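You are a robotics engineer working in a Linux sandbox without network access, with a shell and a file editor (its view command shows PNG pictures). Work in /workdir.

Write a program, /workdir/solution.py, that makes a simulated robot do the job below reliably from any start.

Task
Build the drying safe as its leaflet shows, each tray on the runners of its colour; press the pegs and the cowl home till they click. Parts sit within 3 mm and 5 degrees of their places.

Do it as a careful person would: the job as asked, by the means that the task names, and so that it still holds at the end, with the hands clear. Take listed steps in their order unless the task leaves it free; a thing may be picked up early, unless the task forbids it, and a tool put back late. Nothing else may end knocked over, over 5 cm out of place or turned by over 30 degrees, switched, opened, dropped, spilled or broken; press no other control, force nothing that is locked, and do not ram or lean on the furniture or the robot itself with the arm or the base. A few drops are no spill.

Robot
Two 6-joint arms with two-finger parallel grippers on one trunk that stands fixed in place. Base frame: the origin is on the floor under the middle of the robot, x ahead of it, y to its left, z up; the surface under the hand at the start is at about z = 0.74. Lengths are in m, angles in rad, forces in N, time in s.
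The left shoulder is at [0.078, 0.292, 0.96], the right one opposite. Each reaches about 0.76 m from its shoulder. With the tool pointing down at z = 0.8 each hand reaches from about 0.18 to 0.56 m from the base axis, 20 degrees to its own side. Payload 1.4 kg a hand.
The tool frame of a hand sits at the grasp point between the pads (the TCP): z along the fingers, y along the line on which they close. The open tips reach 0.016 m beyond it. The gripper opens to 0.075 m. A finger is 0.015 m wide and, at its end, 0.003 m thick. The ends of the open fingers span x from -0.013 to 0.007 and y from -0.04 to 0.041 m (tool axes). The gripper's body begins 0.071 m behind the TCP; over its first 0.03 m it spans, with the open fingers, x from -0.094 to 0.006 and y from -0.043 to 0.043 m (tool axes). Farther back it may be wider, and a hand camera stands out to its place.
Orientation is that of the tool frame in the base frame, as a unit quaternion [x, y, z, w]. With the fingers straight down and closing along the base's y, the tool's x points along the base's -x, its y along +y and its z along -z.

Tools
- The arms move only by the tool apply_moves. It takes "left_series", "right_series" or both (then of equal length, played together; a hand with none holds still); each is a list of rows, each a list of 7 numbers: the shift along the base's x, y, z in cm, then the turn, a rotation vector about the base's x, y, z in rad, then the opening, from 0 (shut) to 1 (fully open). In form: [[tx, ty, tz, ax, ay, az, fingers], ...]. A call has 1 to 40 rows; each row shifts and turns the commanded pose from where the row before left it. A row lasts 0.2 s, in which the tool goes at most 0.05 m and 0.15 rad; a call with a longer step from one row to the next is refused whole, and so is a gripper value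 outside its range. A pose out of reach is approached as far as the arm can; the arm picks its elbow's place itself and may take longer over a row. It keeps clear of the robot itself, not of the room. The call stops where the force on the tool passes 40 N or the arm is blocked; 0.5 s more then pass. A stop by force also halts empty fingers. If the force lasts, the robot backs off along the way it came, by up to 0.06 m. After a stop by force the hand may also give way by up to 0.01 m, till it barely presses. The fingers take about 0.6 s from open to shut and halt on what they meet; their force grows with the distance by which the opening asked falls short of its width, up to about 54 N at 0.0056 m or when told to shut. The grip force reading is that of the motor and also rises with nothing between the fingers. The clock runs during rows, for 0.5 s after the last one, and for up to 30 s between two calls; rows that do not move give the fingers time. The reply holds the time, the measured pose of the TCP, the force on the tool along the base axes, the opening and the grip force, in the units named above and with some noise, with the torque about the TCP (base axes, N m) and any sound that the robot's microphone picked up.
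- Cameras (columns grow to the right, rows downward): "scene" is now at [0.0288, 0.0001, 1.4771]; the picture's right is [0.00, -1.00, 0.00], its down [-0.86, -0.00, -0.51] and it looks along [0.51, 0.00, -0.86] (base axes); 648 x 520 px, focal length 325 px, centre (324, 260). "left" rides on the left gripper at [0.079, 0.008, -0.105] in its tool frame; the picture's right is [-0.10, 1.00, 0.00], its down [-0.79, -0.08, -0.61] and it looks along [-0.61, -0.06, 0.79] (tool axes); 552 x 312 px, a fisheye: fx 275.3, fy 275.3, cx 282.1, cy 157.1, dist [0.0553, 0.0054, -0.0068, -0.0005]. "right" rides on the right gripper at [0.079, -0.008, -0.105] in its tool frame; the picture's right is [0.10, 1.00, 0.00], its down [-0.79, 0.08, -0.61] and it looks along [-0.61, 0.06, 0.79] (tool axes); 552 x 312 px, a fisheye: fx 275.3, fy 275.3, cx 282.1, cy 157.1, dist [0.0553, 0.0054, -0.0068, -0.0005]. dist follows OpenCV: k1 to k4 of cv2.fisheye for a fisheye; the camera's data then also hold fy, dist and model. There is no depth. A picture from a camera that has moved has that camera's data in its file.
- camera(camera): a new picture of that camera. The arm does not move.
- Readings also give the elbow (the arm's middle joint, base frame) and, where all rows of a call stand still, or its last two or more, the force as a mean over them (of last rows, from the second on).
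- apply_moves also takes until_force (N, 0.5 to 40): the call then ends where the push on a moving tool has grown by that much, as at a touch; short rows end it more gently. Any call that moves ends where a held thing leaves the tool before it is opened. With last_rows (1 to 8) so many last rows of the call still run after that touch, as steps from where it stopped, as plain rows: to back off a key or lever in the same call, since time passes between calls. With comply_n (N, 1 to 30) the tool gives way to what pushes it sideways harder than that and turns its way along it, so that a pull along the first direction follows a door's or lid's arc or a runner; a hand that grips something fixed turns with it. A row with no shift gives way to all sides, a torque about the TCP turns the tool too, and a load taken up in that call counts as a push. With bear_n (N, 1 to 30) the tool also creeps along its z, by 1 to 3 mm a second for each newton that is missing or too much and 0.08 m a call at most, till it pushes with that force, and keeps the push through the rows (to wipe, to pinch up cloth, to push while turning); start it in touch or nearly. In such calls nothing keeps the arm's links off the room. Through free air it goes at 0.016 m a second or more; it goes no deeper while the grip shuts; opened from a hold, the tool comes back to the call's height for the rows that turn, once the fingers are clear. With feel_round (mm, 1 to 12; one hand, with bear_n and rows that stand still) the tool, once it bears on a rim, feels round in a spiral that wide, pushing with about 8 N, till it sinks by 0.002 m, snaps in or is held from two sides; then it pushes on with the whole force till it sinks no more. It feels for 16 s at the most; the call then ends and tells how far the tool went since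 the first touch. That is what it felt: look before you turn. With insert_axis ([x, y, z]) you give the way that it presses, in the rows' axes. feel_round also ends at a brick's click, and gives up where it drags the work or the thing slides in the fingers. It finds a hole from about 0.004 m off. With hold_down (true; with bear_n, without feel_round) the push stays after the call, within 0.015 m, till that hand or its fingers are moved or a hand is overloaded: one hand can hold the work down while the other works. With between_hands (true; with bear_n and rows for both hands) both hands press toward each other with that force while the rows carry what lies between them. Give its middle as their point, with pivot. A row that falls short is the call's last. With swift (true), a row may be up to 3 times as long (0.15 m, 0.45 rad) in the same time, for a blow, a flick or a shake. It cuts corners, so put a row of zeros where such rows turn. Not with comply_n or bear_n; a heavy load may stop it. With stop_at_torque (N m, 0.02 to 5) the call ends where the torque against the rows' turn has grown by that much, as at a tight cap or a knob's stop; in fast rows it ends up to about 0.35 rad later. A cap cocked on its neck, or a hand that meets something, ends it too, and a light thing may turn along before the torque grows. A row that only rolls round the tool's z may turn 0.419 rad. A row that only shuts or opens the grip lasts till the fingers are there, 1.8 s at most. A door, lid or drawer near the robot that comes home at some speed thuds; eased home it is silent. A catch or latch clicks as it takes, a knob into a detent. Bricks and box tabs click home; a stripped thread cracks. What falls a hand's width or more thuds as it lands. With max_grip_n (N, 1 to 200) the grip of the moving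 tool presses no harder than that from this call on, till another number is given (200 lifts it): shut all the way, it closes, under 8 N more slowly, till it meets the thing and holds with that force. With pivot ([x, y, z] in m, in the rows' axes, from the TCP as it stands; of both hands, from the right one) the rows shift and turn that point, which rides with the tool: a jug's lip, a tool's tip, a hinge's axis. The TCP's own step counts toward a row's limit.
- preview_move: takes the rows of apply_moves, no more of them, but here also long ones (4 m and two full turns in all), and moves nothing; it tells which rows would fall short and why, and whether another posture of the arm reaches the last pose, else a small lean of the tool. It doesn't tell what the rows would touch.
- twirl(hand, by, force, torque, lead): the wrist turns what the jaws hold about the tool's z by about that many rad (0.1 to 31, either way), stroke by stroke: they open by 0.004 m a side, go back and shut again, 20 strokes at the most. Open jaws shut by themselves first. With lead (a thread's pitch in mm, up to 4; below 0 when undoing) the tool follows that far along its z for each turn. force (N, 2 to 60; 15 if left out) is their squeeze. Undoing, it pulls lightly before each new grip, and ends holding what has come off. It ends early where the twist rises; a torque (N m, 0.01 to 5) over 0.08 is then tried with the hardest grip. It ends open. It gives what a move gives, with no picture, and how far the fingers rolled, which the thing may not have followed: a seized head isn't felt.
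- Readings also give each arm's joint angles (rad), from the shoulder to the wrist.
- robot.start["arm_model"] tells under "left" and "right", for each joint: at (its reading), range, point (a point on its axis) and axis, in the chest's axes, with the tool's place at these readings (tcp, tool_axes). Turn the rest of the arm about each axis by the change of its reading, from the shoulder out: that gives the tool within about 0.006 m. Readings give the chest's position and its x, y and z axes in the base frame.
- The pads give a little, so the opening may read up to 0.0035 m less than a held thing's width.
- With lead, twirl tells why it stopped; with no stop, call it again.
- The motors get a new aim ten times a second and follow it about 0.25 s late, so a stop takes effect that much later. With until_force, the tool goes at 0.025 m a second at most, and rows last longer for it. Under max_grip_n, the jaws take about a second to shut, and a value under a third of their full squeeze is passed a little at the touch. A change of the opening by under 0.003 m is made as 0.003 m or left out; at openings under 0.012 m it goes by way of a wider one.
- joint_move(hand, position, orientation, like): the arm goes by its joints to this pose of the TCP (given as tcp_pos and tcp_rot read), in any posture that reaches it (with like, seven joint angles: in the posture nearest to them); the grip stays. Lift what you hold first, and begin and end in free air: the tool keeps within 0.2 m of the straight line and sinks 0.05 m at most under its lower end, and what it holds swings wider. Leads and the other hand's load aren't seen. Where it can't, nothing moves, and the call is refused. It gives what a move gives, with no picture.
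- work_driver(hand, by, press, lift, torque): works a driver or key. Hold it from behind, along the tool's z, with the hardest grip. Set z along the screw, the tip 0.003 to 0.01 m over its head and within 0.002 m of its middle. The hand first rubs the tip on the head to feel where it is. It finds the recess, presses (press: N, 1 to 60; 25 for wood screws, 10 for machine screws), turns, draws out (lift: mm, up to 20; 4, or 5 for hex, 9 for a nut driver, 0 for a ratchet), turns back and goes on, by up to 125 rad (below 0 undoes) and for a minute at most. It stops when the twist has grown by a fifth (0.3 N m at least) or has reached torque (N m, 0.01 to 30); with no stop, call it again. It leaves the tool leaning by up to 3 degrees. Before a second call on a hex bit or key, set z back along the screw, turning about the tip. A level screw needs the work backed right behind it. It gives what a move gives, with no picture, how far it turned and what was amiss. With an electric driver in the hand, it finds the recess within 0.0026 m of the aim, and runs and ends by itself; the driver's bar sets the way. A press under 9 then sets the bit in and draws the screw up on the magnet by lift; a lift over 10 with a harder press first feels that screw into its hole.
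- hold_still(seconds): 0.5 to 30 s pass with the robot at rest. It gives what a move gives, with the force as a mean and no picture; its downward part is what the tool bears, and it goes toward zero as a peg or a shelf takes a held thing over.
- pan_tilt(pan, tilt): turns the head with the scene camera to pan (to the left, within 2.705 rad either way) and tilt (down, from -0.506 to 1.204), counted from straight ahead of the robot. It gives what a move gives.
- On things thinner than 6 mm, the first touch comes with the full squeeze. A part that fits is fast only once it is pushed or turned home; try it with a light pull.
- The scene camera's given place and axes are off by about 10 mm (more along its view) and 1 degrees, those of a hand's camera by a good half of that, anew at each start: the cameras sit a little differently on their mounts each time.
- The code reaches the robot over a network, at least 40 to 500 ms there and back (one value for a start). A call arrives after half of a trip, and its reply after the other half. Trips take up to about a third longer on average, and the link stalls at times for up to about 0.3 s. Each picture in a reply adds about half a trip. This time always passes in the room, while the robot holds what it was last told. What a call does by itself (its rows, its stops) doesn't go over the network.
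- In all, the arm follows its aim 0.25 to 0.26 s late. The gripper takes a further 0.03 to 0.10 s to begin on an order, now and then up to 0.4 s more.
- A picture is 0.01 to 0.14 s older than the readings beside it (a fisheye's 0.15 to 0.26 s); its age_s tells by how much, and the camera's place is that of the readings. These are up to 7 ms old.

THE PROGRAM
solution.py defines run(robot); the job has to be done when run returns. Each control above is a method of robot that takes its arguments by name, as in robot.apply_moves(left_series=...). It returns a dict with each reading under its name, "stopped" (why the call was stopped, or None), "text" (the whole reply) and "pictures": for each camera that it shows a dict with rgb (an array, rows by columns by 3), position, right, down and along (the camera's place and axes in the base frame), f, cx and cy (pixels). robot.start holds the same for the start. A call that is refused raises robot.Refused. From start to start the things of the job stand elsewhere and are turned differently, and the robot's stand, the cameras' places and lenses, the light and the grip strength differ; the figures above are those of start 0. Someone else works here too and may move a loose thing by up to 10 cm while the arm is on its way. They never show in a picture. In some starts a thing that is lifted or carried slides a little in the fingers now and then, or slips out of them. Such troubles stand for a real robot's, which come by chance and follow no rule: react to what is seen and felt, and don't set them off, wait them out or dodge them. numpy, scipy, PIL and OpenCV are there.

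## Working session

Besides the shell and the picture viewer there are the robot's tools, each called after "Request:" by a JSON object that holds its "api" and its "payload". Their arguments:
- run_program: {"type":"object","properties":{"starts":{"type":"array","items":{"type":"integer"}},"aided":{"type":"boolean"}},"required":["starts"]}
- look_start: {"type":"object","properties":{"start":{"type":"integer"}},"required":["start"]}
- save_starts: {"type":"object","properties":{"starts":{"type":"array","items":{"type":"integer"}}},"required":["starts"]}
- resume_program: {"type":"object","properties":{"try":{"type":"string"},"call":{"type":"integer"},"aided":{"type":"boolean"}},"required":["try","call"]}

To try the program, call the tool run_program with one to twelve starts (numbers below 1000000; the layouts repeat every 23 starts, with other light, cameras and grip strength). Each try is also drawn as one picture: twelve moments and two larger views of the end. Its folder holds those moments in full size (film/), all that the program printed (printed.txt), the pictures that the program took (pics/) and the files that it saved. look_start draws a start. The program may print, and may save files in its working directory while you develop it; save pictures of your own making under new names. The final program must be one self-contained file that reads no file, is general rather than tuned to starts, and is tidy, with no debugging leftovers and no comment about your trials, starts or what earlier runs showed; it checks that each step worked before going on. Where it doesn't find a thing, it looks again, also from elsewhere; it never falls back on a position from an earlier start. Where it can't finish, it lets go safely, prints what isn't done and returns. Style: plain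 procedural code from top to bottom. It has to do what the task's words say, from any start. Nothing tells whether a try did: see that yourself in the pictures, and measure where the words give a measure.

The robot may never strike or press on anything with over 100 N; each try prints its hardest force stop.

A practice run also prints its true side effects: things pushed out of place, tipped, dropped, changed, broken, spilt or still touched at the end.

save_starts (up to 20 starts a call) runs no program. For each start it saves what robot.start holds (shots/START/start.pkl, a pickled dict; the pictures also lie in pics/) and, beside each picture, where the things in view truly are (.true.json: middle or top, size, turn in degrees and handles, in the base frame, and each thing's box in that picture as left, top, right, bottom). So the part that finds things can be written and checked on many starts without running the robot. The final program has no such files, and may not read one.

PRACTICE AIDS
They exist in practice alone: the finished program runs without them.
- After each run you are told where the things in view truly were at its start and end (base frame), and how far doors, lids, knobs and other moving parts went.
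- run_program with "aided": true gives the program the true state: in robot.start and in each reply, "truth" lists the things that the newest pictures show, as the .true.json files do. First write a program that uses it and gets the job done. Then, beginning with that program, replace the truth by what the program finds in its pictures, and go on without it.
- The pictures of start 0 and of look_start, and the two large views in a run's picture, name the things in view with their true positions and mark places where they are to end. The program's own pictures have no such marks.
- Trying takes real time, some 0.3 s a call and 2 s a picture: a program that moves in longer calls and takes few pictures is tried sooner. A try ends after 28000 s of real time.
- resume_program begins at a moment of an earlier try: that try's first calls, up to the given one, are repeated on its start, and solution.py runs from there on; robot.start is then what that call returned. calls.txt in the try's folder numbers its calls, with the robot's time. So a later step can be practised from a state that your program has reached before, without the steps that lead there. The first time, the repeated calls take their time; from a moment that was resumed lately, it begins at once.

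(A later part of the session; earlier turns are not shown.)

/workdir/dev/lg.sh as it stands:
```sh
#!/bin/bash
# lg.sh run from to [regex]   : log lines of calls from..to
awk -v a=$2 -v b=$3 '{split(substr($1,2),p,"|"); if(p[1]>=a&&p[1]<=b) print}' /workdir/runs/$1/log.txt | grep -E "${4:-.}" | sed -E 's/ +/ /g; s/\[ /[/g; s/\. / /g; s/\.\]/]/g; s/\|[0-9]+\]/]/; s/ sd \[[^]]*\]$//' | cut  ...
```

Request:
{"api": "run_program", "payload": {"starts": [26,27,28,29,30,31,32,33,34,35,36,37]}}

```text
start 26: the program ran to its end; ended at 785 s after 474 calls; force stops 0; side effects: none; picture: runs/025_start26/film.png
truly, at the start (base frame, m): mesh screen middle [0.561, -0.213, 0.799], turned -8.0 degrees; mesh screen middle [0.555, -0.249, 0.799], turned -8.0 degrees; mesh screen middle [0.55, -0.284, 0.799], turned -8.0 degrees; mesh screen middle [0.545, -0.32, 0.799], turned -8.0 degrees; root drying tray middle [0.551, 0.146, 0.751], turned -115.0 degrees; leaf drying tray middle [0.346, 0.312, 0.751], turned -96.0 degrees; flower drying tray middle [0.336, 0.067, 0.751], turned -84.0 degrees; safe roof middle [0.37, -0.238, 0.757], turned -96.0 degrees; roof peg middle [0.465, 0.326, 0.76], turned -89.0 degrees; roof peg middle [0.466, 0.278, 0.76], turned -89.0 degrees; vent cowl middle [0.695, 0.27, 0.755], turned -71.0 degrees; hopper lid middle [0.412, 0.515, 0.749], turned -90.0 degrees; mill crank middle [0.347, 0.613, 0.753], turned -82.0 degrees; ring burr middle [0.462, 0.595, 0.748], turned -90.0 degrees; spacer ring middle [0.512, 0.505, 0.744], turned -90.0 degrees; peg block middle [0.465, 0.302, 0.751], turned -89.0 degrees
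truly, at the end (base frame, m): mesh screen middle [0.527, -0.116, 0.803], turned 0.0 degrees; mesh screen middle [0.461, -0.051, 0.803], turned 90.0 degrees; root drying tray middle [0.527, -0.049, 0.775], turned -90.0 degrees; leaf drying tray middle [0.528, -0.05, 0.805], turned -90.0 degrees; flower drying tray middle [0.528, -0.05, 0.835], turned -90.0 degrees; safe roof middle [0.526, -0.05, 0.871], turned -90.0 degrees; roof peg middle [0.46, -0.118, 0.86], turned -120.0 degrees; roof peg middle [0.595, 0.017, 0.86], turned -100.0 degrees; vent cowl middle [0.526, -0.05, 0.893], turned -91.0 degrees; peg block middle [0.465, 0.303, 0.751], turned -89.0 degrees; hopper lid middle [0.412, 0.515, 0.749], turned -90.0 degrees; mill crank middle [0.347, 0.613, 0.753], turned -82.0 degrees; spacer ring middle [0.512, 0.505, 0.744], turned -90.0 degrees; screen stand middle [0.553, -0.266, 0.758], turned -98.0 degrees; ring burr middle [0.462, 0.595, 0.748], turned -90.0 degrees; burr spindle middle [0.572, 0.585, 0.794], turned -90.0 degrees
The drying safe is built.

start 27: the program ran to its end; ended at 879 s after 503 calls; force stops 0; side effects: none; picture: runs/025_start27/film.png
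truly, at the start (base frame, m): mesh screen middle [0.554, -0.227, 0.799], turned -13.0 degrees; mesh screen middle [0.546, -0.262, 0.799], turned -13.0 degrees; mesh screen middle [0.537, -0.297, 0.799], turned -13.0 degrees; mesh screen middle [0.529, -0.332, 0.799], turned -13.0 degrees; root drying tray middle [0.501, 0.134, 0.751], turned -86.0 degrees; leaf drying tray middle [0.354, 0.299, 0.751], turned -100.0 degrees; flower drying tray middle [0.358, 0.128, 0.751], turned -87.0 degrees; safe roof middle [0.36, -0.275, 0.757], turned -81.0 degrees; roof peg middle [0.472, 0.334, 0.76], turned -58.0 degrees; roof peg middle [0.498, 0.293, 0.76], turned -58.0 degrees; vent cowl middle [0.663, 0.225, 0.755], turned -123.0 degrees; peg block middle [0.485, 0.313, 0.751], turned -58.0 degrees; top board middle [0.537, -0.62, 0.76], turned 0.0 degrees; screen stand middle [0.542, -0.28, 0.758], turned -103.0 degrees; corrugated card middle [0.537, -0.706, 0.756], turned 0.0 degrees
truly, at the end (base frame, m): mesh screen middle [0.526, -0.116, 0.803], turned 0.0 degrees; mesh screen middle [0.461, -0.05, 0.803], turned 90.0 degrees; root drying tray middle [0.528, -0.051, 0.775], turned -90.0 degrees; leaf drying tray middle [0.528, -0.05, 0.805], turned -90.0 degrees; flower drying tray middle [0.528, -0.051, 0.835], turned -90.0 degrees; safe roof middle [0.526, -0.05, 0.871], turned -90.0 degrees; roof peg middle [0.595, 0.017, 0.86], turned -79.0 degrees; roof peg middle [0.459, -0.118, 0.86], turned -76.0 degrees; vent cowl middle [0.526, -0.05, 0.893], turned -137.0 degrees; hopper lid middle [0.412, 0.515, 0.749], turned -90.0 degrees; peg block middle [0.486, 0.313, 0.751], turned -59.0 degrees; screen stand middle [0.541, -0.281, 0.758], turned -103.0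 degrees; mill crank middle [0.347, 0.613, 0.753], turned -82.0 degrees; spacer ring middle [0.512, 0.505, 0.744], turned -90.0 degrees; ring burr middle [0.462, 0.595, 0.748], turned -90.0 degrees; burr spindle middle [0.572, 0.585, 0.794], turned -90.0 degrees
The drying safe is built.

start 28: the program ran to its end; ended at 889 s after 467 calls; force stops 0; side effects: none; picture: runs/025_start28/film.png
truly, at the start (base frame, m): mesh screen middle [0.54, -0.192, 0.799], turned 2.0 degrees; mesh screen middle [0.542, -0.228, 0.799], turned 2.0 degrees; mesh screen middle [0.543, -0.264, 0.799], turned 2.0 degrees; mesh screen middle [0.544, -0.3, 0.799], turned 2.0 degrees; root drying tray middle [0.537, 0.136, 0.751], turned -96.0 degrees; leaf drying tray middle [0.379, 0.266, 0.751], turned -96.0 degrees; flower drying tray middle [0.346, 0.066, 0.751], turned -83.0 degrees; safe roof middle [0.364, -0.276, 0.757], turned -105.0 degrees; roof peg middle [0.493, 0.341, 0.76], turned -93.0 degrees; roof peg middle [0.491, 0.293, 0.76], turned -93.0 degrees; vent cowl middle [0.652, 0.263, 0.755], turned -104.0 degrees; hopper lid middle [0.412, 0.515, 0.749], turned -90.0 degrees; mill crank middle [0.347, 0.613, 0.753], turned -82.0 degrees; ring burr middle [0.462, 0.595, 0.748], turned -90.0 degrees; spacer ring middle [0.512, 0.505, 0.744], turned -90.0 degrees; peg block middle [0.492, 0.317, 0.751], turned -93.0 degrees
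truly, at the end (base frame, m): mesh screen middle [0.527, -0.116, 0.804], turned 0.0 degrees; mesh screen middle [0.461, -0.05, 0.803], turned 90.0 degrees; root drying tray middle [0.528, -0.049, 0.775], turned -90.0 degrees; leaf drying tray middle [0.528, -0.05, 0.805], turned -90.0 degrees; flower drying tray middle [0.528, -0.051, 0.835], turned -90.0 degrees; safe roof middle [0.527, -0.05, 0.871], turned -90.0 degrees; roof peg middle [0.46, -0.118, 0.86], turned -129.0 degrees; roof peg middle [0.595, 0.017, 0.86], turned -111.0 degrees; vent cowl middle [0.527, -0.05, 0.893], turned -143.0 degrees; hopper lid middle [0.412, 0.515, 0.749], turned -90.0 degrees; peg block middle [0.492, 0.316, 0.751], turned -93.0 degrees; spacer ring middle [0.512, 0.505, 0.744], turned -90.0 degrees; screen stand middle [0.542, -0.246, 0.758], turned -88.0 degrees; mill crank middle [0.347, 0.613, 0.753], turned -82.0 degrees; ring burr middle [0.462, 0.595, 0.748], turned -90.0 degrees; burr spindle middle [0.572, 0.585, 0.794], turned -90.0 degrees
The drying safe is built.

start 29: the program ran to its end; ended at 776 s after 484 calls; force stops 0; side effects: none; picture: runs/025_start29/film.png
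truly, at the start (base frame, m): mesh screen middle [0.542, -0.272, 0.799], turned 13.0 degrees; mesh screen middle [0.55, -0.307, 0.799], turned 13.0 degrees; mesh screen middle [0.558, -0.342, 0.799], turned 13.0 degrees; mesh screen middle [0.566, -0.378, 0.799], turned 13.0 degrees; root drying tray middle [0.546, 0.155, 0.751], turned -82.0 degrees; leaf drying tray middle [0.373, 0.33, 0.751], turned -103.0 degrees; flower drying tray middle [0.35, 0.158, 0.751], turned -74.0 degrees; safe roof middle [0.382, -0.237, 0.757], turned -90.0 degrees; roof peg middle [0.504, 0.312, 0.76], turned -93.0 degrees; roof peg middle [0.502, 0.264, 0.76], turned -93.0 degrees; vent cowl middle [0.62, 0.282, 0.755], turned -65.0 degrees; hopper lid middle [0.412, 0.515, 0.749], turned -90.0 degrees; mill crank middle [0.347, 0.613, 0.753], turned -82.0 degrees; ring burr middle [0.462, 0.595, 0.748], turned -90.0 degrees; spacer ring middle [0.512, 0.505, 0.744], turned -90.0 degrees; screen stand middle [0.554, -0.325, 0.758], turned -77.0 degrees
truly, at the end (base frame, m): mesh screen middle [0.526, -0.116, 0.803], turned 0.0 degrees; mesh screen middle [0.461, -0.049, 0.803], turned 90.0 degrees; root drying tray middle [0.528, -0.05, 0.775], turned -90.0 degrees; leaf drying tray middle [0.528, -0.05, 0.805], turned -90.0 degrees; flower drying tray middle [0.528, -0.051, 0.835], turned -90.0 degrees; safe roof middle [0.528, -0.05, 0.871], turned -90.0 degrees; roof peg middle [0.46, -0.118, 0.86], turned -122.0 degrees; roof peg middle [0.595, 0.017, 0.86], turned -104.0 degrees; vent cowl middle [0.528, -0.05, 0.893], turned -85.0 degrees; hopper lid middle [0.412, 0.515, 0.749], turned -90.0 degrees; peg block middle [0.502, 0.288, 0.751], turned -92.0 degrees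; screen stand middle [0.554, -0.325, 0.758], turned -77.0 degrees; spacer ring middle [0.512, 0.505, 0.744], turned -90.0 degrees; mill crank middle [0.347, 0.613, 0.753], turned -82.0 degrees; ring burr middle [0.462, 0.595, 0.748], turned -90.0 degrees; burr spindle middle [0.572, 0.585, 0.794], turned -90.0 degrees
The drying safe is built.

start 30: the program ran to its end; ended at 866 s after 489 calls; force stops 0; side effects: none; picture: runs/025_start30/film.png
truly, at the start (base frame, m): mesh screen middle [0.573, -0.27, 0.799], turned -25.0 degrees; mesh screen middle [0.558, -0.303, 0.799], turned -25.0 degrees; mesh screen middle [0.543, -0.335, 0.799], turned -25.0 degrees; mesh screen middle [0.528, -0.368, 0.799], turned -25.0 degrees; root drying tray middle [0.544, 0.128, 0.751], turned -103.0 degrees; leaf drying tray middle [0.363, 0.335, 0.751], turned -91.0 degrees; flower drying tray middle [0.388, 0.191, 0.751], turned -86.0 degrees; safe roof middle [0.369, -0.264, 0.757], turned -94.0 degrees; roof peg middle [0.513, 0.295, 0.76], turned -100.0 degrees; roof peg middle [0.504, 0.248, 0.76], turned -100.0 degrees; vent cowl middle [0.639, 0.266, 0.755], turned -66.0 degrees; hopper lid middle [0.412, 0.515, 0.749], turned -90.0 degrees; mill crank middle [0.347, 0.613, 0.753], turned -82.0 degrees; ring burr middle [0.462, 0.595, 0.748], turned -90.0 degrees; spacer ring middle [0.512, 0.505, 0.744], turned -90.0 degrees; screen stand middle [0.55, -0.319, 0.758], turned -115.0 degrees
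truly, at the end (base frame, m): mesh screen middle [0.527, -0.116, 0.803], turned 0.0 degrees; mesh screen middle [0.461, -0.051, 0.803], turned 90.0 degrees; root drying tray middle [0.527, -0.051, 0.775], turned -90.0 degrees; leaf drying tray middle [0.528, -0.05, 0.805], turned -90.0 degrees; flower drying tray middle [0.527, -0.05, 0.835], turned -90.0 degrees; safe roof middle [0.528, -0.05, 0.871], turned -90.0 degrees; roof peg middle [0.459, -0.118, 0.86], turned -132.0 degrees; roof peg middle [0.595, 0.017, 0.86], turned -110.0 degrees; vent cowl middle [0.528, -0.05, 0.893], turned -84.0 degrees; hopper lid middle [0.412, 0.515, 0.749], turned -90.0 degrees; peg block middle [0.508, 0.271, 0.751], turned -101.0 degrees; screen stand middle [0.55, -0.319, 0.758], turned -115.0 degrees; mill crank middle [0.347, 0.613, 0.753], turned -82.0 degrees; spacer ring middle [0.512, 0.505, 0.744], turned -90.0 degrees; ring burr middle [0.462, 0.595, 0.748], turned -90.0 degrees; burr spindle middle [0.572, 0.585, 0.794], turned -90.0 degrees
The drying safe is built.

start 31: the program ran to its end; ended at 985 s after 491 calls; force stops 0; side effects: none; picture: runs/025_start31/film.png
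truly, at the start (base frame, m): mesh screen middle [0.554, -0.276, 0.799], turned 1.0 degrees; mesh screen middle [0.555, -0.312, 0.799], turned 1.0 degrees; mesh screen middle [0.555, -0.348, 0.799], turned 1.0 degrees; mesh screen middle [0.556, -0.384, 0.799], turned 1.0 degrees; root drying tray middle [0.501, 0.122, 0.751], turned -82.0 degrees; leaf drying tray middle [0.338, 0.27, 0.751], turned -82.0 degrees; flower drying tray middle [0.325, 0.053, 0.751], turned -92.0 degrees; safe roof middle [0.373, -0.272, 0.757], turned -97.0 degrees; roof peg middle [0.492, 0.342, 0.76], turned -121.0 degrees; roof peg middle [0.467, 0.301, 0.76], turned -121.0 degrees; vent cowl middle [0.665, 0.183, 0.755], turned -79.0 degrees; peg block middle [0.479, 0.321, 0.751], turned -121.0 degrees; top board middle [0.537, -0.62, 0.76], turned 0.0 degrees; screen stand middle [0.555, -0.33, 0.758], turned -89.0 degrees; corrugated card middle [0.537, -0.706, 0.756], turned 0.0 degrees
truly, at the end (base frame, m): mesh screen middle [0.527, -0.116, 0.804], turned 0.0 degrees; mesh screen middle [0.461, -0.049, 0.804], turned 90.0 degrees; root drying tray middle [0.528, -0.049, 0.775], turned -90.0 degrees; leaf drying tray middle [0.527, -0.05, 0.805], turned -90.0 degrees; flower drying tray middle [0.528, -0.05, 0.835], turned -90.0 degrees; safe roof middle [0.528, -0.05, 0.871], turned -90.0 degrees; roof peg middle [0.46, -0.118, 0.86], turned -154.0 degrees; roof peg middle [0.594, 0.018, 0.86], turned -137.0 degrees; vent cowl middle [0.528, -0.05, 0.893], turned -91.0 degrees; peg block middle [0.479, 0.321, 0.751], turned -120.0 degrees; hopper lid middle [0.412, 0.515, 0.749], turned -90.0 degrees; screen stand middle [0.555, -0.33, 0.758], turned -89.0 degrees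; spacer ring middle [0.512, 0.505, 0.744], turned -90.0 degrees; mill crank middle [0.346, 0.613, 0.753], turned -82.0 degrees; ring burr middle [0.462, 0.595, 0.748], turned -90.0 degrees; burr spindle middle [0.572, 0.585, 0.794], turned -90.0 degrees
The drying safe is built.

start 32: the program ran to its end; ended at 841 s after 509 calls; force stops 0; side effects: none; picture: runs/025_start32/film.png
truly, at the start (base frame, m): mesh screen middle [0.543, -0.267, 0.799], turned 3.0 degrees; mesh screen middle [0.544, -0.303, 0.799], turned 3.0 degrees; mesh screen middle [0.546, -0.339, 0.799], turned 3.0 degrees; mesh screen middle [0.547, -0.375, 0.799], turned 3.0 degrees; root drying tray middle [0.574, 0.107, 0.751], turned -102.0 degrees; leaf drying tray middle [0.379, 0.327, 0.751], turned -73.0 degrees; flower drying tray middle [0.398, 0.093, 0.751], turned -72.0 degrees; safe roof middle [0.358, -0.252, 0.757], turned -88.0 degrees; roof peg middle [0.514, 0.296, 0.76], turned -81.0 degrees; roof peg middle [0.521, 0.249, 0.76], turned -81.0 degrees; vent cowl middle [0.657, 0.273, 0.755], turned -99.0 degrees; hopper lid middle [0.412, 0.515, 0.749], turned -90.0 degrees; mill crank middle [0.346, 0.613, 0.753], turned -82.0 degrees; ring burr middle [0.462, 0.595, 0.748], turned -90.0 degrees; spacer ring middle [0.512, 0.505, 0.744], turned -90.0 degrees; top board middle [0.537, -0.62, 0.76], turned 0.0 degrees
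truly, at the end (base frame, m): mesh screen middle [0.527, -0.116, 0.804], turned 0.0 degrees; mesh screen middle [0.461, -0.05, 0.803], turned 90.0 degrees; root drying tray middle [0.528, -0.049, 0.775], turned -90.0 degrees; leaf drying tray middle [0.528, -0.049, 0.805], turned -90.0 degrees; flower drying tray middle [0.528, -0.05, 0.835], turned -90.0 degrees; safe roof middle [0.527, -0.05, 0.871], turned -90.0 degrees; roof peg middle [0.595, 0.018, 0.86], turned -96.0 degrees; roof peg middle [0.46, -0.117, 0.86], turned -104.0 degrees; vent cowl middle [0.527, -0.05, 0.893], turned -120.0 degrees; hopper lid middle [0.412, 0.515, 0.749], turned -90.0 degrees; peg block middle [0.518, 0.273, 0.751], turned -81.0 degrees; spacer ring middle [0.512, 0.505, 0.744], turned -90.0 degrees; screen stand middle [0.545, -0.321, 0.758], turned -87.0 degrees; mill crank middle [0.346, 0.613, 0.753], turned -82.0 degrees; ring burr middle [0.462, 0.595, 0.748], turned -90.0 degrees; burr spindle middle [0.572, 0.585, 0.794], turned -90.0 degrees
The drying safe is built.

start 33: the program ran to its end; ended at 816 s after 467 calls; force stops 0; side effects: none; picture: runs/025_start33/film.png
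truly, at the start (base frame, m): mesh screen middle [0.542, -0.244, 0.799], turned 3.0 degrees; mesh screen middle [0.543, -0.28, 0.799], turned 3.0 degrees; mesh screen middle [0.545, -0.316, 0.799], turned 3.0 degrees; mesh screen middle [0.547, -0.352, 0.799], turned 3.0 degrees; root drying tray middle [0.519, 0.132, 0.751], turned -113.0 degrees; leaf drying tray middle [0.356, 0.305, 0.751], turned -77.0 degrees; flower drying tray middle [0.344, 0.022, 0.751], turned -97.0 degrees; safe roof middle [0.358, -0.239, 0.757], turned -89.0 degrees; roof peg middle [0.502, 0.307, 0.76], turned -116.0 degrees; roof peg middle [0.481, 0.264, 0.76], turned -116.0 degrees; vent cowl middle [0.644, 0.213, 0.755], turned -114.0 degrees; hopper lid middle [0.412, 0.515, 0.749], turned -90.0 degrees; mill crank middle [0.347, 0.613, 0.753], turned -82.0 degrees; ring burr middle [0.462, 0.595, 0.748], turned -90.0 degrees; spacer ring middle [0.512, 0.505, 0.744], turned -90.0 degrees; peg block middle [0.491, 0.285, 0.751], turned -116.0 degrees
truly, at the end (base frame, m): mesh screen middle [0.527, -0.117, 0.803], turned 0.0 degrees; mesh screen middle [0.461, -0.05, 0.803], turned 90.0 degrees; root drying tray middle [0.528, -0.05, 0.775], turned -90.0 degrees; leaf drying tray middle [0.528, -0.05, 0.805], turned -90.0 degrees; flower drying tray middle [0.528, -0.049, 0.835], turned -90.0 degrees; safe roof middle [0.527, -0.05, 0.871], turned -90.0 degrees; roof peg middle [0.459, -0.118, 0.86], turned -143.0 degrees; roof peg middle [0.595, 0.017, 0.86], turned -125.0 degrees; vent cowl middle [0.527, -0.05, 0.893], turned -127.0 degrees; hopper lid middle [0.412, 0.515, 0.749], turned -90.0 degrees; peg block middle [0.492, 0.286, 0.751], turned -116.0 degrees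; screen stand middle [0.544, -0.299, 0.758], turned -87.0 degrees; spacer ring middle [0.512, 0.505, 0.744], turned -90.0 degrees; mill crank middle [0.347, 0.613, 0.753], turned -82.0 degrees; ring burr middle [0.462, 0.595, 0.748], turned -90.0 degrees; burr spindle middle [0.572, 0.585, 0.794], turned -90.0 degrees
The drying safe is built.

start 34: the program ran to its end; ended at 894 s after 498 calls; force stops 0; side effects: none; picture: runs/025_start34/film.png
truly, at the start (base frame, m): mesh screen middle [0.539, -0.251, 0.799], turned 13.0 degrees; mesh screen middle [0.547, -0.286, 0.799], turned 13.0 degrees; mesh screen middle [0.555, -0.321, 0.799], turned 13.0 degrees; mesh screen middle [0.563, -0.356, 0.799], turned 13.0 degrees; root drying tray middle [0.524, 0.152, 0.751], turned -74.0 degrees; leaf drying tray middle [0.355, 0.321, 0.751], turned -91.0 degrees; flower drying tray middle [0.349, 0.079, 0.751], turned -91.0 degrees; safe roof middle [0.347, -0.232, 0.757], turned -91.0 degrees; roof peg middle [0.501, 0.312, 0.76], turned -88.0 degrees; roof peg middle [0.503, 0.264, 0.76], turned -88.0 degrees; vent cowl middle [0.582, 0.303, 0.755], turned -112.0 degrees; hopper lid middle [0.412, 0.515, 0.749], turned -90.0 degrees; mill crank middle [0.347, 0.613, 0.753], turned -82.0 degrees; ring burr middle [0.462, 0.595, 0.748], turned -90.0 degrees; spacer ring middle [0.512, 0.505, 0.744], turned -90.0 degrees; top board middle [0.537, -0.62, 0.76], turned 0.0 degrees
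truly, at the end (base frame, m): mesh screen middle [0.526, -0.117, 0.803], turned 0.0 degrees; mesh screen middle [0.461, -0.051, 0.803], turned 90.0 degrees; root drying tray middle [0.527, -0.051, 0.775], turned -90.0 degrees; leaf drying tray middle [0.528, -0.049, 0.805], turned -90.0 degrees; flower drying tray middle [0.528, -0.05, 0.835], turned -90.0 degrees; safe roof middle [0.526, -0.049, 0.871], turned -90.0 degrees; roof peg middle [0.594, 0.017, 0.86], turned -111.0 degrees; roof peg middle [0.46, -0.118, 0.86], turned -106.0 degrees; vent cowl middle [0.526, -0.049, 0.893], turned -135.0 degrees; hopper lid middle [0.412, 0.515, 0.749], turned -90.0 degrees; peg block middle [0.502, 0.288, 0.751], turned -89.0 degrees; spacer ring middle [0.512, 0.505, 0.744], turned -90.0 degrees; screen stand middle [0.551, -0.304, 0.758], turned -77.0 degrees; mill crank middle [0.347, 0.613, 0.753], turned -82.0 degrees; ring burr middle [0.462, 0.595, 0.748], turned -90.0 degrees; burr spindle middle [0.572, 0.585, 0.794], turned -90.0 degrees
The drying safe is built.

start 35: the program ran to its end; ended at 801 s after 466 calls; force stops 0; side effects: none; picture: runs/025_start35/film.png
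truly, at the start (base frame, m): mesh screen middle [0.572, -0.266, 0.799], turned -1.0 degrees; mesh screen middle [0.572, -0.302, 0.799], turned -1.0 degrees; mesh screen middle [0.571, -0.338, 0.799], turned -1.0 degrees; mesh screen middle [0.57, -0.374, 0.799], turned -1.0 degrees; root drying tray middle [0.496, 0.155, 0.751], turned -93.0 degrees; leaf drying tray middle [0.384, 0.327, 0.751], turned -69.0 degrees; flower drying tray middle [0.356, 0.069, 0.751], turned -94.0 degrees; safe roof middle [0.395, -0.305, 0.757], turned -89.0 degrees; roof peg middle [0.508, 0.309, 0.76], turned -78.0 degrees; roof peg middle [0.518, 0.262, 0.76], turned -78.0 degrees; vent cowl middle [0.707, 0.158, 0.755], turned -112.0 degrees; hopper lid middle [0.412, 0.515, 0.749], turned -90.0 degrees; mill crank middle [0.347, 0.613, 0.753], turned -82.0 degrees; ring burr middle [0.462, 0.595, 0.748], turned -90.0 degrees; spacer ring middle [0.512, 0.505, 0.744], turned -90.0 degrees; peg block middle [0.513, 0.285, 0.751], turned -78.0 degrees
truly, at the end (base frame, m): mesh screen middle [0.527, -0.117, 0.803], turned 0.0 degrees; mesh screen middle [0.461, -0.051, 0.803], turned 90.0 degrees; root drying tray middle [0.528, -0.051, 0.775], turned -90.0 degrees; leaf drying tray middle [0.528, -0.05, 0.805], turned -90.0 degrees; flower drying tray middle [0.528, -0.05, 0.835], turned -90.0 degrees; safe roof middle [0.527, -0.051, 0.871], turned -90.0 degrees; roof peg middle [0.594, 0.017, 0.86], turned -94.0 degrees; roof peg middle [0.459, -0.118, 0.86], turned -102.0 degrees; vent cowl middle [0.527, -0.051, 0.893], turned -124.0 degrees; hopper lid middle [0.412, 0.515, 0.749], turned -90.0 degrees; peg block middle [0.513, 0.286, 0.751], turned -78.0 degrees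; spacer ring middle [0.512, 0.505, 0.744], turned -90.0 degrees; mill crank middle [0.347, 0.613, 0.753], turned -82.0 degrees; screen stand middle [0.571, -0.32, 0.758], turned -91.0 degrees; ring burr middle [0.462, 0.595, 0.748], turned -90.0 degrees; burr spindle middle [0.572, 0.585, 0.794], turned -90.0 degrees
The drying safe is built.

start 36: the program ran to its end; ended at 809 s after 483 calls; force stops 0; side effects: none; picture: runs/025_start36/film.png
truly, at the start (base frame, m): mesh screen middle [0.581, -0.228, 0.799], turned -32.0 degrees; mesh screen middle [0.562, -0.259, 0.799], turned -32.0 degrees; mesh screen middle [0.543, -0.289, 0.799], turned -32.0 degrees; mesh screen middle [0.524, -0.32, 0.799], turned -32.0 degrees; root drying tray middle [0.548, 0.133, 0.751], turned -88.0 degrees; leaf drying tray middle [0.369, 0.283, 0.751], turned -88.0 degrees; flower drying tray middle [0.354, 0.119, 0.751], turned -77.0 degrees; safe roof middle [0.356, -0.235, 0.757], turned -87.0 degrees; roof peg middle [0.469, 0.301, 0.76], turned -73.0 degrees; roof peg middle [0.483, 0.255, 0.76], turned -73.0 degrees; vent cowl middle [0.684, 0.167, 0.755], turned -75.0 degrees; peg block middle [0.476, 0.278, 0.751], turned -73.0 degrees; top board middle [0.537, -0.62, 0.76], turned 0.0 degrees; screen stand middle [0.553, -0.274, 0.758], turned -122.0 degrees; corrugated card middle [0.537, -0.706, 0.756], turned 0.0 degrees
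truly, at the end (base frame, m): mesh screen middle [0.527, -0.116, 0.804], turned 0.0 degrees; mesh screen middle [0.461, -0.05, 0.803], turned 90.0 degrees; root drying tray middle [0.528, -0.05, 0.775], turned -90.0 degrees; leaf drying tray middle [0.527, -0.049, 0.805], turned -90.0 degrees; flower drying tray middle [0.528, -0.049, 0.835], turned -90.0 degrees; safe roof middle [0.528, -0.05, 0.871], turned -90.0 degrees; roof peg middle [0.595, 0.017, 0.86], turned -90.0 degrees; roof peg middle [0.46, -0.118, 0.86], turned -97.0 degrees; vent cowl middle [0.528, -0.05, 0.893], turned -85.0 degrees; hopper lid middle [0.412, 0.515, 0.749], turned -90.0 degrees; peg block middle [0.477, 0.277, 0.751], turned -74.0 degrees; mill crank middle [0.347, 0.613, 0.753], turned -82.0 degrees; spacer ring middle [0.512, 0.505, 0.744], turned -90.0 degrees; screen stand middle [0.553, -0.274, 0.758], turned -122.0 degrees; ring burr middle [0.462, 0.595, 0.748], turned -90.0 degrees; burr spindle middle [0.572, 0.585, 0.794], turned -90.0 degrees
The drying safe is built.

start 37: the program ran to its end; ended at 746 s after 462 calls; force stops 0; side effects: none; picture: runs/025_start37/film.png
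truly, at the start (base frame, m): mesh screen middle [0.527, -0.188, 0.799], turned 0.0 degrees; mesh screen middle [0.527, -0.224, 0.799], turned 0.0 degrees; mesh screen middle [0.527, -0.26, 0.799], turned 0.0 degrees; mesh screen middle [0.527, -0.296, 0.799], turned 0.0 degrees; root drying tray middle [0.565, 0.129, 0.751], turned -89.0 degrees; leaf drying tray middle [0.364, 0.312, 0.751], turned -75.0 degrees; flower drying tray middle [0.35, 0.022, 0.751], turned -119.0 degrees; safe roof middle [0.358, -0.243, 0.757], turned -88.0 degrees; roof peg middle [0.504, 0.304, 0.76], turned -90.0 degrees; roof peg middle [0.504, 0.256, 0.76], turned -90.0 degrees; vent cowl middle [0.598, 0.268, 0.755], turned -92.0 degrees; hopper lid middle [0.412, 0.515, 0.749], turned -90.0 degrees; mill crank middle [0.347, 0.613, 0.753], turned -82.0 degrees; ring burr middle [0.462, 0.595, 0.748], turned -90.0 degrees; spacer ring middle [0.512, 0.505, 0.744], turned -90.0 degrees; top board middle [0.537, -0.62, 0.76], turned 0.0 degrees
truly, at the end (base frame, m): mesh screen middle [0.527, -0.117, 0.803], turned 0.0 degrees; mesh screen middle [0.461, -0.051, 0.803], turned 90.0 degrees; root drying tray middle [0.528, -0.051, 0.775], turned -90.0 degrees; leaf drying tray middle [0.527, -0.05, 0.805], turned -90.0 degrees; flower drying tray middle [0.528, -0.051, 0.835], turned -90.0 degrees; safe roof middle [0.527, -0.05, 0.871], turned -90.0 degrees; roof peg middle [0.459, -0.118, 0.86], turned -118.0 degrees; roof peg middle [0.595, 0.017, 0.86], turned -93.0 degrees; vent cowl middle [0.527, -0.05, 0.893], turned -110.0 degrees; hopper lid middle [0.412, 0.515, 0.749], turned -90.0 degrees; peg block middle [0.504, 0.28, 0.751], turned -90.0 degrees; spacer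 ring middle [0.512, 0.505, 0.744], turned -90.0 degrees; screen stand middle [0.527, -0.242, 0.758], turned -90.0 degrees; mill crank middle [0.347, 0.613, 0.753], turned -82.0 degrees; ring burr middle [0.462, 0.595, 0.748], turned -90.0 degrees; burr spindle middle [0.572, 0.585, 0.794], turned -90.0 degrees
The drying safe is built.
```

```bash
cd /workdir; cp -r src out/src_v3b; python dev/sm.py 025 | grep -E "==|take|al[3-9F]|no[3-9]|STOP|F[0-9]|chi[0-9]{3}|lose|ins|unseated|push([3-5])|spot[0-7]|aside" | sed -E 's/\[ ?-?[0-9][^]]*\]$//' | cut -c1-200
```

```text
== 025_start26
== 025_start27
root tray     26+51  p40/40 take2 no1 STOP1 travF1 lose1 ins2 spot1 ['heard: thud, stopped in row 8 (left hand): the held thing le'] 
flower tray  114+49  p40/40 take2 
back screen  235+84  p83 al3 no5 
== 025_start28
leaf tray     64+33  p32 chi621 
flower tray   97+44  p40/40 take2 no1 spot1 chi2173 
== 025_start29
roof         324+30  p30 chi104 
== 025_start30
leaf tray     60+100 p40/32/32 take3 al2 ins2 unseated1 chi320 
back screen  271+41  p79 chi373 
roof         354+31  p30 chi276 
== 025_start31
leaf tray     60+42  p32/32 take2 no1 spot1 
left screen  143+51  p43 chi202 
cowl         451+40  p42 push33 ['heard: snap, stopped in row 9 (left hand): the arm was block'] 
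== 025_start32
leaf tray     67+79  p40/32 take2 al2 ins2 unseated1 chi152 
back screen  255+41  p83 no4 
== 025_start33
root tray     26+35  p32 chi376 
== 025_start34
root tray     26+58  p32/32 take2 
leaf tray     84+44  p40 chi871 
== 025_start35
back screen  231+44  p79 no1 chi127 
== 025_start36
flower tray  112+50  p40/40 take2 STOP1 travF1 lose1 ins2 ['heard: thud, stopped in row 9 (left hand): the held thing le'] 
== 025_start37
leaf tray     60+44  p40/40 take2 no1 spot1 
```

```bash
cd /workdir; dev/lg.sh 025_start30 60 160 "leaf tray (OK|NO)|=advance|take|is_seated|=slide|rise|FAIL" | grep -vE "chi[0-9] " | cut -c1-110 | head -60; echo; dev/lg.sh 025_start32 92 146 "leaf tray (OK|NO)|=observe|take|is_seated|=slide" | grep -vE "chi[0-9] " | cut -c1-110
```

```text
[60] =is_seated True
[62] take left leaf tray
[73] =take True
[75] see l leaf tray OK q0.65 chi320 [0.3 0.1 -2.5 0.2 0.1 -0 ]
[84] =advance 1.6 [-1.6 1.2 -0.8 0.1 0.3 -0.2]
[85] =advance 1.5 [-1.4 0.7 -1 0.2 0.4 -0.1]
[87] =advance 1.5 [-1.5 0.2 -0.2 0 0.3 0.2]
[89] =advance 1.2 [-1.2 0.2 -1.2 0.1 0.4 0.3]
[91] =advance 0.9 [-0.9 -0.6 -0.6 0.1 0.4 0.1]
[93] =advance 1.0 [-0.8 -1.1 0.6 -0.1 0.2 0.1]
[93] =slide_in True
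[95] is_seated left leaf tray
[96] see l leaf tray OK q0.62 chi25 [-15.4 -0.5 6.8 -0.1 -0.3 -0.1]
[99] see r leaf tray OK q0.47 chi47 [2.7 -0.2 -0.4 0.9 1.7 0.6]
[101] see r leaf tray OK q0.39 chi91 [-2.8 -2 3.4 1.7 -0 -0.2]
[101] =is_seated False
[101] take right leaf tray
[104] see r leaf tray OK q0.61 chi93 [-0.4 -0.1 0.6 -2.2 0.3 0.6]
[106] see r leaf tray OK q0.38 chi42 [-1.1 0.4 -0.3 0.4 0.6 0.8]
[111] =take False
[111] take right leaf tray
[113] see r leaf tray OK q0.57 chi60 [0.7 -0.5 1.6 -0.5 0.3 -0.9]
[115] see r leaf tray OK q0.41 chi93 [2.5 0.5 -1.6 -0 1.3 -0.7]
[119] see r leaf tray OK q0.46 chi73 [-0.1 0.7 0.1 -0.6 1 -0.3]
[125] see r leaf tray OK q0.60 chi119 [13.5 0.1 -6.5 0.4 -5 -0.1]
[125] =take True
[142] =advance 0.3 [-0.2 -0.8 -0.2 -0.1 -0 -0.1]
[143] =advance -0.3 [0.4 -0.5 -0.4 -0.1 0 -0.1]
[145] =advance -0.5 [0.5 -1 -0.1 -0.1 0.1 -0.1]
[147] =advance -0.7 [0.7 -1 -0.4 -0.1 0.2 -0.1]
[149] =advance -0.4 [0.4 -0.6 0.2 0.1 0.1 -0.1]
[151] =advance 0.2 [-0.1 0.3 0.2 0.1 0.1 -0 ]
[151] =slide_in True
[153] is_seated right leaf tray
[158] see l leaf tray OK q0.61 chi25 [3.8 -0.5 -2.4 -0.4 0.2 -0.3]
[160] see l leaf tray OK q0.65 chi28 [4.3 0.3 -2.5 0 -0.5 0.1]
[160] =is_seated True

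[93] =observe True leaf tray [-101 -0.5 60.2 0 2.5 -0.2]
[95] =observe True leaf tray [-59.4 1 56.8 -0.1 -0.2 -0 ]
[97] =observe True leaf tray [-13.5 0.8 57 -0.2 -0.1 0 ]
[99] =observe True leaf tray [-3.8 -0.9 55.5 -0 -0 -0.1]
[100] =slide_in True
[102] is_seated left leaf tray
[103] see l leaf tray OK q0.57 chi18 [-10.3 -0.6 6.7 0.1 0.3 0.2]
[103] =observe True leaf tray [-9.1 -0.6 60.1 0.1 0.3 0.2]
[106] see r leaf tray OK q0.62 chi34 [1.7 0.2 -2.1 -0.4 0.8 -0.6]
[106] =observe True leaf tray [-7.9 -0.3 58.3 -0.3 1.1 -0.4]
[108] see r leaf tray OK q0.48 chi127 [3 -1.4 -4 0.1 -1.2 0.1]
[108] =observe True leaf tray [-5.2 -2.2 54.6 -0.2 0 -0.3]
[108] =is_seated False
[108] take right leaf tray
[111] see r leaf tray OK q0.59 chi152 [5.6 1 -0.3 0.2 -0 0 ]
[111] =observe True leaf tray [-0.1 -1.2 54.6 -0 0 -0.3]
[113] see r leaf tray OK q0.51 chi33 [0.3 -0.4 1.2 -0.4 -0.6 -0.2]
[113] =observe True leaf tray [0.1 -1.5 55.9 -0.4 -0.6 -0.4]
[115] see r leaf tray OK q0.59 chi45 [0.4 0.7 -1.5 0.6 0.6 0.6]
[115] =observe True leaf tray [0.5 -0.9 54.4 0.2 -0 0.1]
[118] =take True
[121] =observe True leaf tray [-155.9 -0.6 82.3 -0.2 2.5 -0 ]
[123] =observe True leaf tray [-156.6 -0.1 64 -0.1 2.8 0.1]
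[127] =observe True leaf tray [-137.8 0.5 59.3 -0.1 2.7 0.1]
[130] =observe True leaf tray [-101.9 0.7 59.2 -0.4 2.5 0.1]
[132] =observe True leaf tray [-61.4 -0.7 54.7 -0.1 0.3 0.3]
[134] see r leaf tray OK q0.60 chi14 [-0 -0.2 0.3 -0.2 -0.3 -0.1]
[134] =observe True leaf tray [-15.6 0.6 54.6 -0 0.1 0.2]
[136] =observe True leaf tray [-4.6 -0.3 55.3 -0 0.1 0.2]
[137] =slide_in True
[139] is_seated right leaf tray
[140] see r leaf tray OK q0.66 chi10 [-8.1 0.4 4.8 0.1 0.2 0.2]
[140] =observe True leaf tray [-6.9 0.4 58.3 0.1 0.3 0.2]
[144] see l leaf tray OK q0.54 chi25 [2.8 0.6 -2.2 -0.2 0.6 -0.1]
[144] =observe True leaf tray [-4.7 1 56.4 -0.1 0.9 0.1]
[146] see l leaf tray OK q0.60 chi39 [5.6 -0.6 -2.8 0.2 -1 0.4]
[146] =observe True leaf tray [0.2 1.5 54.2 0.2 0.1 0.4]
[146] =is_seated True
```

```bash
cd /workdir; dev/lg.sh 025_start27 255 319 "screen (OK|NO)|=align|=advance|frame NO|=lower|=is" | cut -c1-110; echo;  dev/lg.sh 025_start34 30 42 "move|take" | cut -c1-130
```

```text
[255] see l 2 screen OK q0.63 chi1 [-0.2 1.2 0.9 0.1 -0.2 -0.1]
[256] see r frame NO q0.00 chi0 [0 0 0 0 0 0]
[256] see r 2 screen OK q0.76 chi9 [0 -0.5 0 -0.2 0 -0.2]
[260] see l 2 screen OK q0.66 chi2 [-1.3 -0.7 -0.6 -0.2 0.1 -0.1]
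[261] see r 2 screen OK q0.75 chi4 [0 -0.3 0 -0.1 0 -0.1]
[265] see l 2 screen OK q0.68 chi1 [-0.4 -0.4 -0.1 -0.1 0.1 -0 ]
[266] see r 2 screen OK q0.72 chi3 [0 -0.2 0 -0 0 -0.1]
[270] see l 2 screen OK q0.66 chi0 [0.2 -0.1 0.1 -0.1 -0.1 0 ]
[271] see r 2 screen OK q0.71 chi1 [0 -0.1 0 -0 0 -0 ]
[275] see l 2 screen OK q0.66 chi2 [0.4 0.3 -0.3 -0.1 -0 0.1]
[276] see r 2 screen OK q0.71 chi1 [0 -0.1 0 -0 0 -0 ]
[276] =align True [0.7 -0.9 -1.6 -0.2 -0.3 -0.2] 3.1
[277] =advance 4.2 [0.5 0.4 4.2 -0.2 -0.3 -0.1]
[278] =advance 5.4 [0.1 -0.1 5.5 -0.2 -0.2 -0.2]
[279] see l 2 screen OK q0.66 chi2 [0.1 -0.3 0.4 -0.2 0.1 -0.1]
[280] see r 2 screen OK q0.73 chi1 [0 -0.1 0 0 0 -0 ]
[284] see l 2 screen OK q0.69 chi2 [0.5 0.8 -0.2 0.1 0.1 -0 ]
[285] see r frame NO q0.00 chi0 [0 0 0 0 0 0]
[285] see r 2 screen OK q0.68 chi0 [0 -0.1 0 0 0 -0 ]
[289] see l 2 screen OK q0.68 chi1 [-0.1 0.1 0.2 -0.1 0 0.1]
[290] see r frame NO q0.00 chi0 [0 0 0 0 0 0]
[290] see r 2 screen OK q0.68 chi1 [0 0 0 0.1 0 -0 ]
[294] see l 2 screen OK q0.67 chi2 [0.1 -0.5 -0.4 -0.2 -0.2 0 ]
[295] see r 2 screen OK q0.72 chi0 [0 -0.1 0 -0.1 0 -0 ]
[299] see l 2 screen OK q0.66 chi0 [-0.3 0.1 0.1 0.1 0 -0.1]
[300] see r frame NO q0.00 chi0 [0 0 0 0 0 0]
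[300] see r 2 screen OK q0.73 chi0 [0 -0.1 0 -0.1 0 -0 ]
[300] =align True [-0.2 -0.3 2.6 -0.1 0 -0.2] 1.5
[301] =advance 4.8 [0 0 4.8 -0.3 -0.3 -0 ]
[302] =advance 6.2 [0 -0.8 6.2 -0.5 -0.2 -0.1]
[303] see l 2 screen OK q0.66 chi2 [0.5 -0.3 0 -0.2 -0.1 0.2]
[304] see r 2 screen OK q0.73 chi0 [0 -0.1 0 -0 0 -0 ]
[308] see l 2 screen OK q0.66 chi1 [-0.3 0 0 0.1 0.1 -0.1]
[309] see r frame NO q0.00 chi0 [0 0 0 0 0 0]
[309] see r 2 screen OK q0.71 chi0 [0 -0 0 0 0 -0]
[309] =align True [-0.3 -0.1 2.1 -0 -0.1 -0.1] 0.9
[310] =advance 2.5 [0.3 0.2 2.6 -0.4 -0.1 -0.1]
[311] =advance 4.0 [0.2 -0.1 4 -0.4 -0.1 -0.1]
[312] see l 2 screen OK q0.69 chi3 [-0.7 -1 -0.1 -0.1 -0.2 -0.2]
[313] see r 2 screen OK q0.72 chi1 [0 -0.1 0 -0.1 0 -0 ]
[313] =lower_in True
[315] =advance 2.5 [0.3 -1.2 2.5 -0.5 -0.4 -0 ]
[316] =advance 1.2 [0.5 -0.3 1.1 -0.1 -0.3 -0.1]
[319] see l 2 screen OK q0.70 chi1 [0.5 -0.2 0.3 -0.2 0.3 -0.6]
[319] =is_seated True

[30] move l [518 147 810] by [50.7 -12 -9.1] err [0.6 -0.8 1.1 -0 -0.3 -0.3] F [-1.2 0.4 0.7] op28.0
[32] move l [517 147 787] by [-0.9 1.1 -23.9] err [-1.3 1.8 -2.3 0 0 0.2] F [0.2 -0.7 0.8] op28.0
[33] move l [517 147 787] by [1.3 -1.9 2.3] err [0.1 -0.5 1.6 0.1 0.2 -0.2] F [-0.2 0.4 -0.5] op28.0
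[35] move l [517 148 765] by [-0.1 1.1 -23.5] err [-1.3 -1 -0.6 0.1 0.2 -0 ] F [0.5 0.6 0.9] op28.0
[36] move l [517 148 765] by [1.3 1 0.6] err [0.2 0.1 0.3 -0.1 0 0.1] F [1 -0.5 -0.6] op28.0
[38] move l [518 149 766] by [0.2 1.2 0.6] err [2.1 -0.9 1.7 -0.2 -0.1 0 ] F [0 -0.4 0.1] op28.0
[39] move l [518 149 766] by [-2.2 0.9 -1.8] err [0.9 -1.5 0.6 -0.2 -0.2 -0.1] F [1.1 -0.9 -1 ] op28.0
[40] move l [518 149 766] by [-0.9 1.4 -0.6] err [-1 0.9 -1.2 0.2 0 -0.1] F [0.7 -0.9 -0.3] op28.0
[41] move l [518 149 766] by [1 -0.9 1.2] err [3.8 -1.9 1.8 -0.2 -0.5 0.1] F [-0.9 1.3 1.1] op28.0
[42] move l [522 147 804] by [0 0.1 36.3] err [-0.7 0.6 -1.2 0.1 0 -0.1] F [-0.3 0.4 -0.8] op28.0
[42] =take False
```

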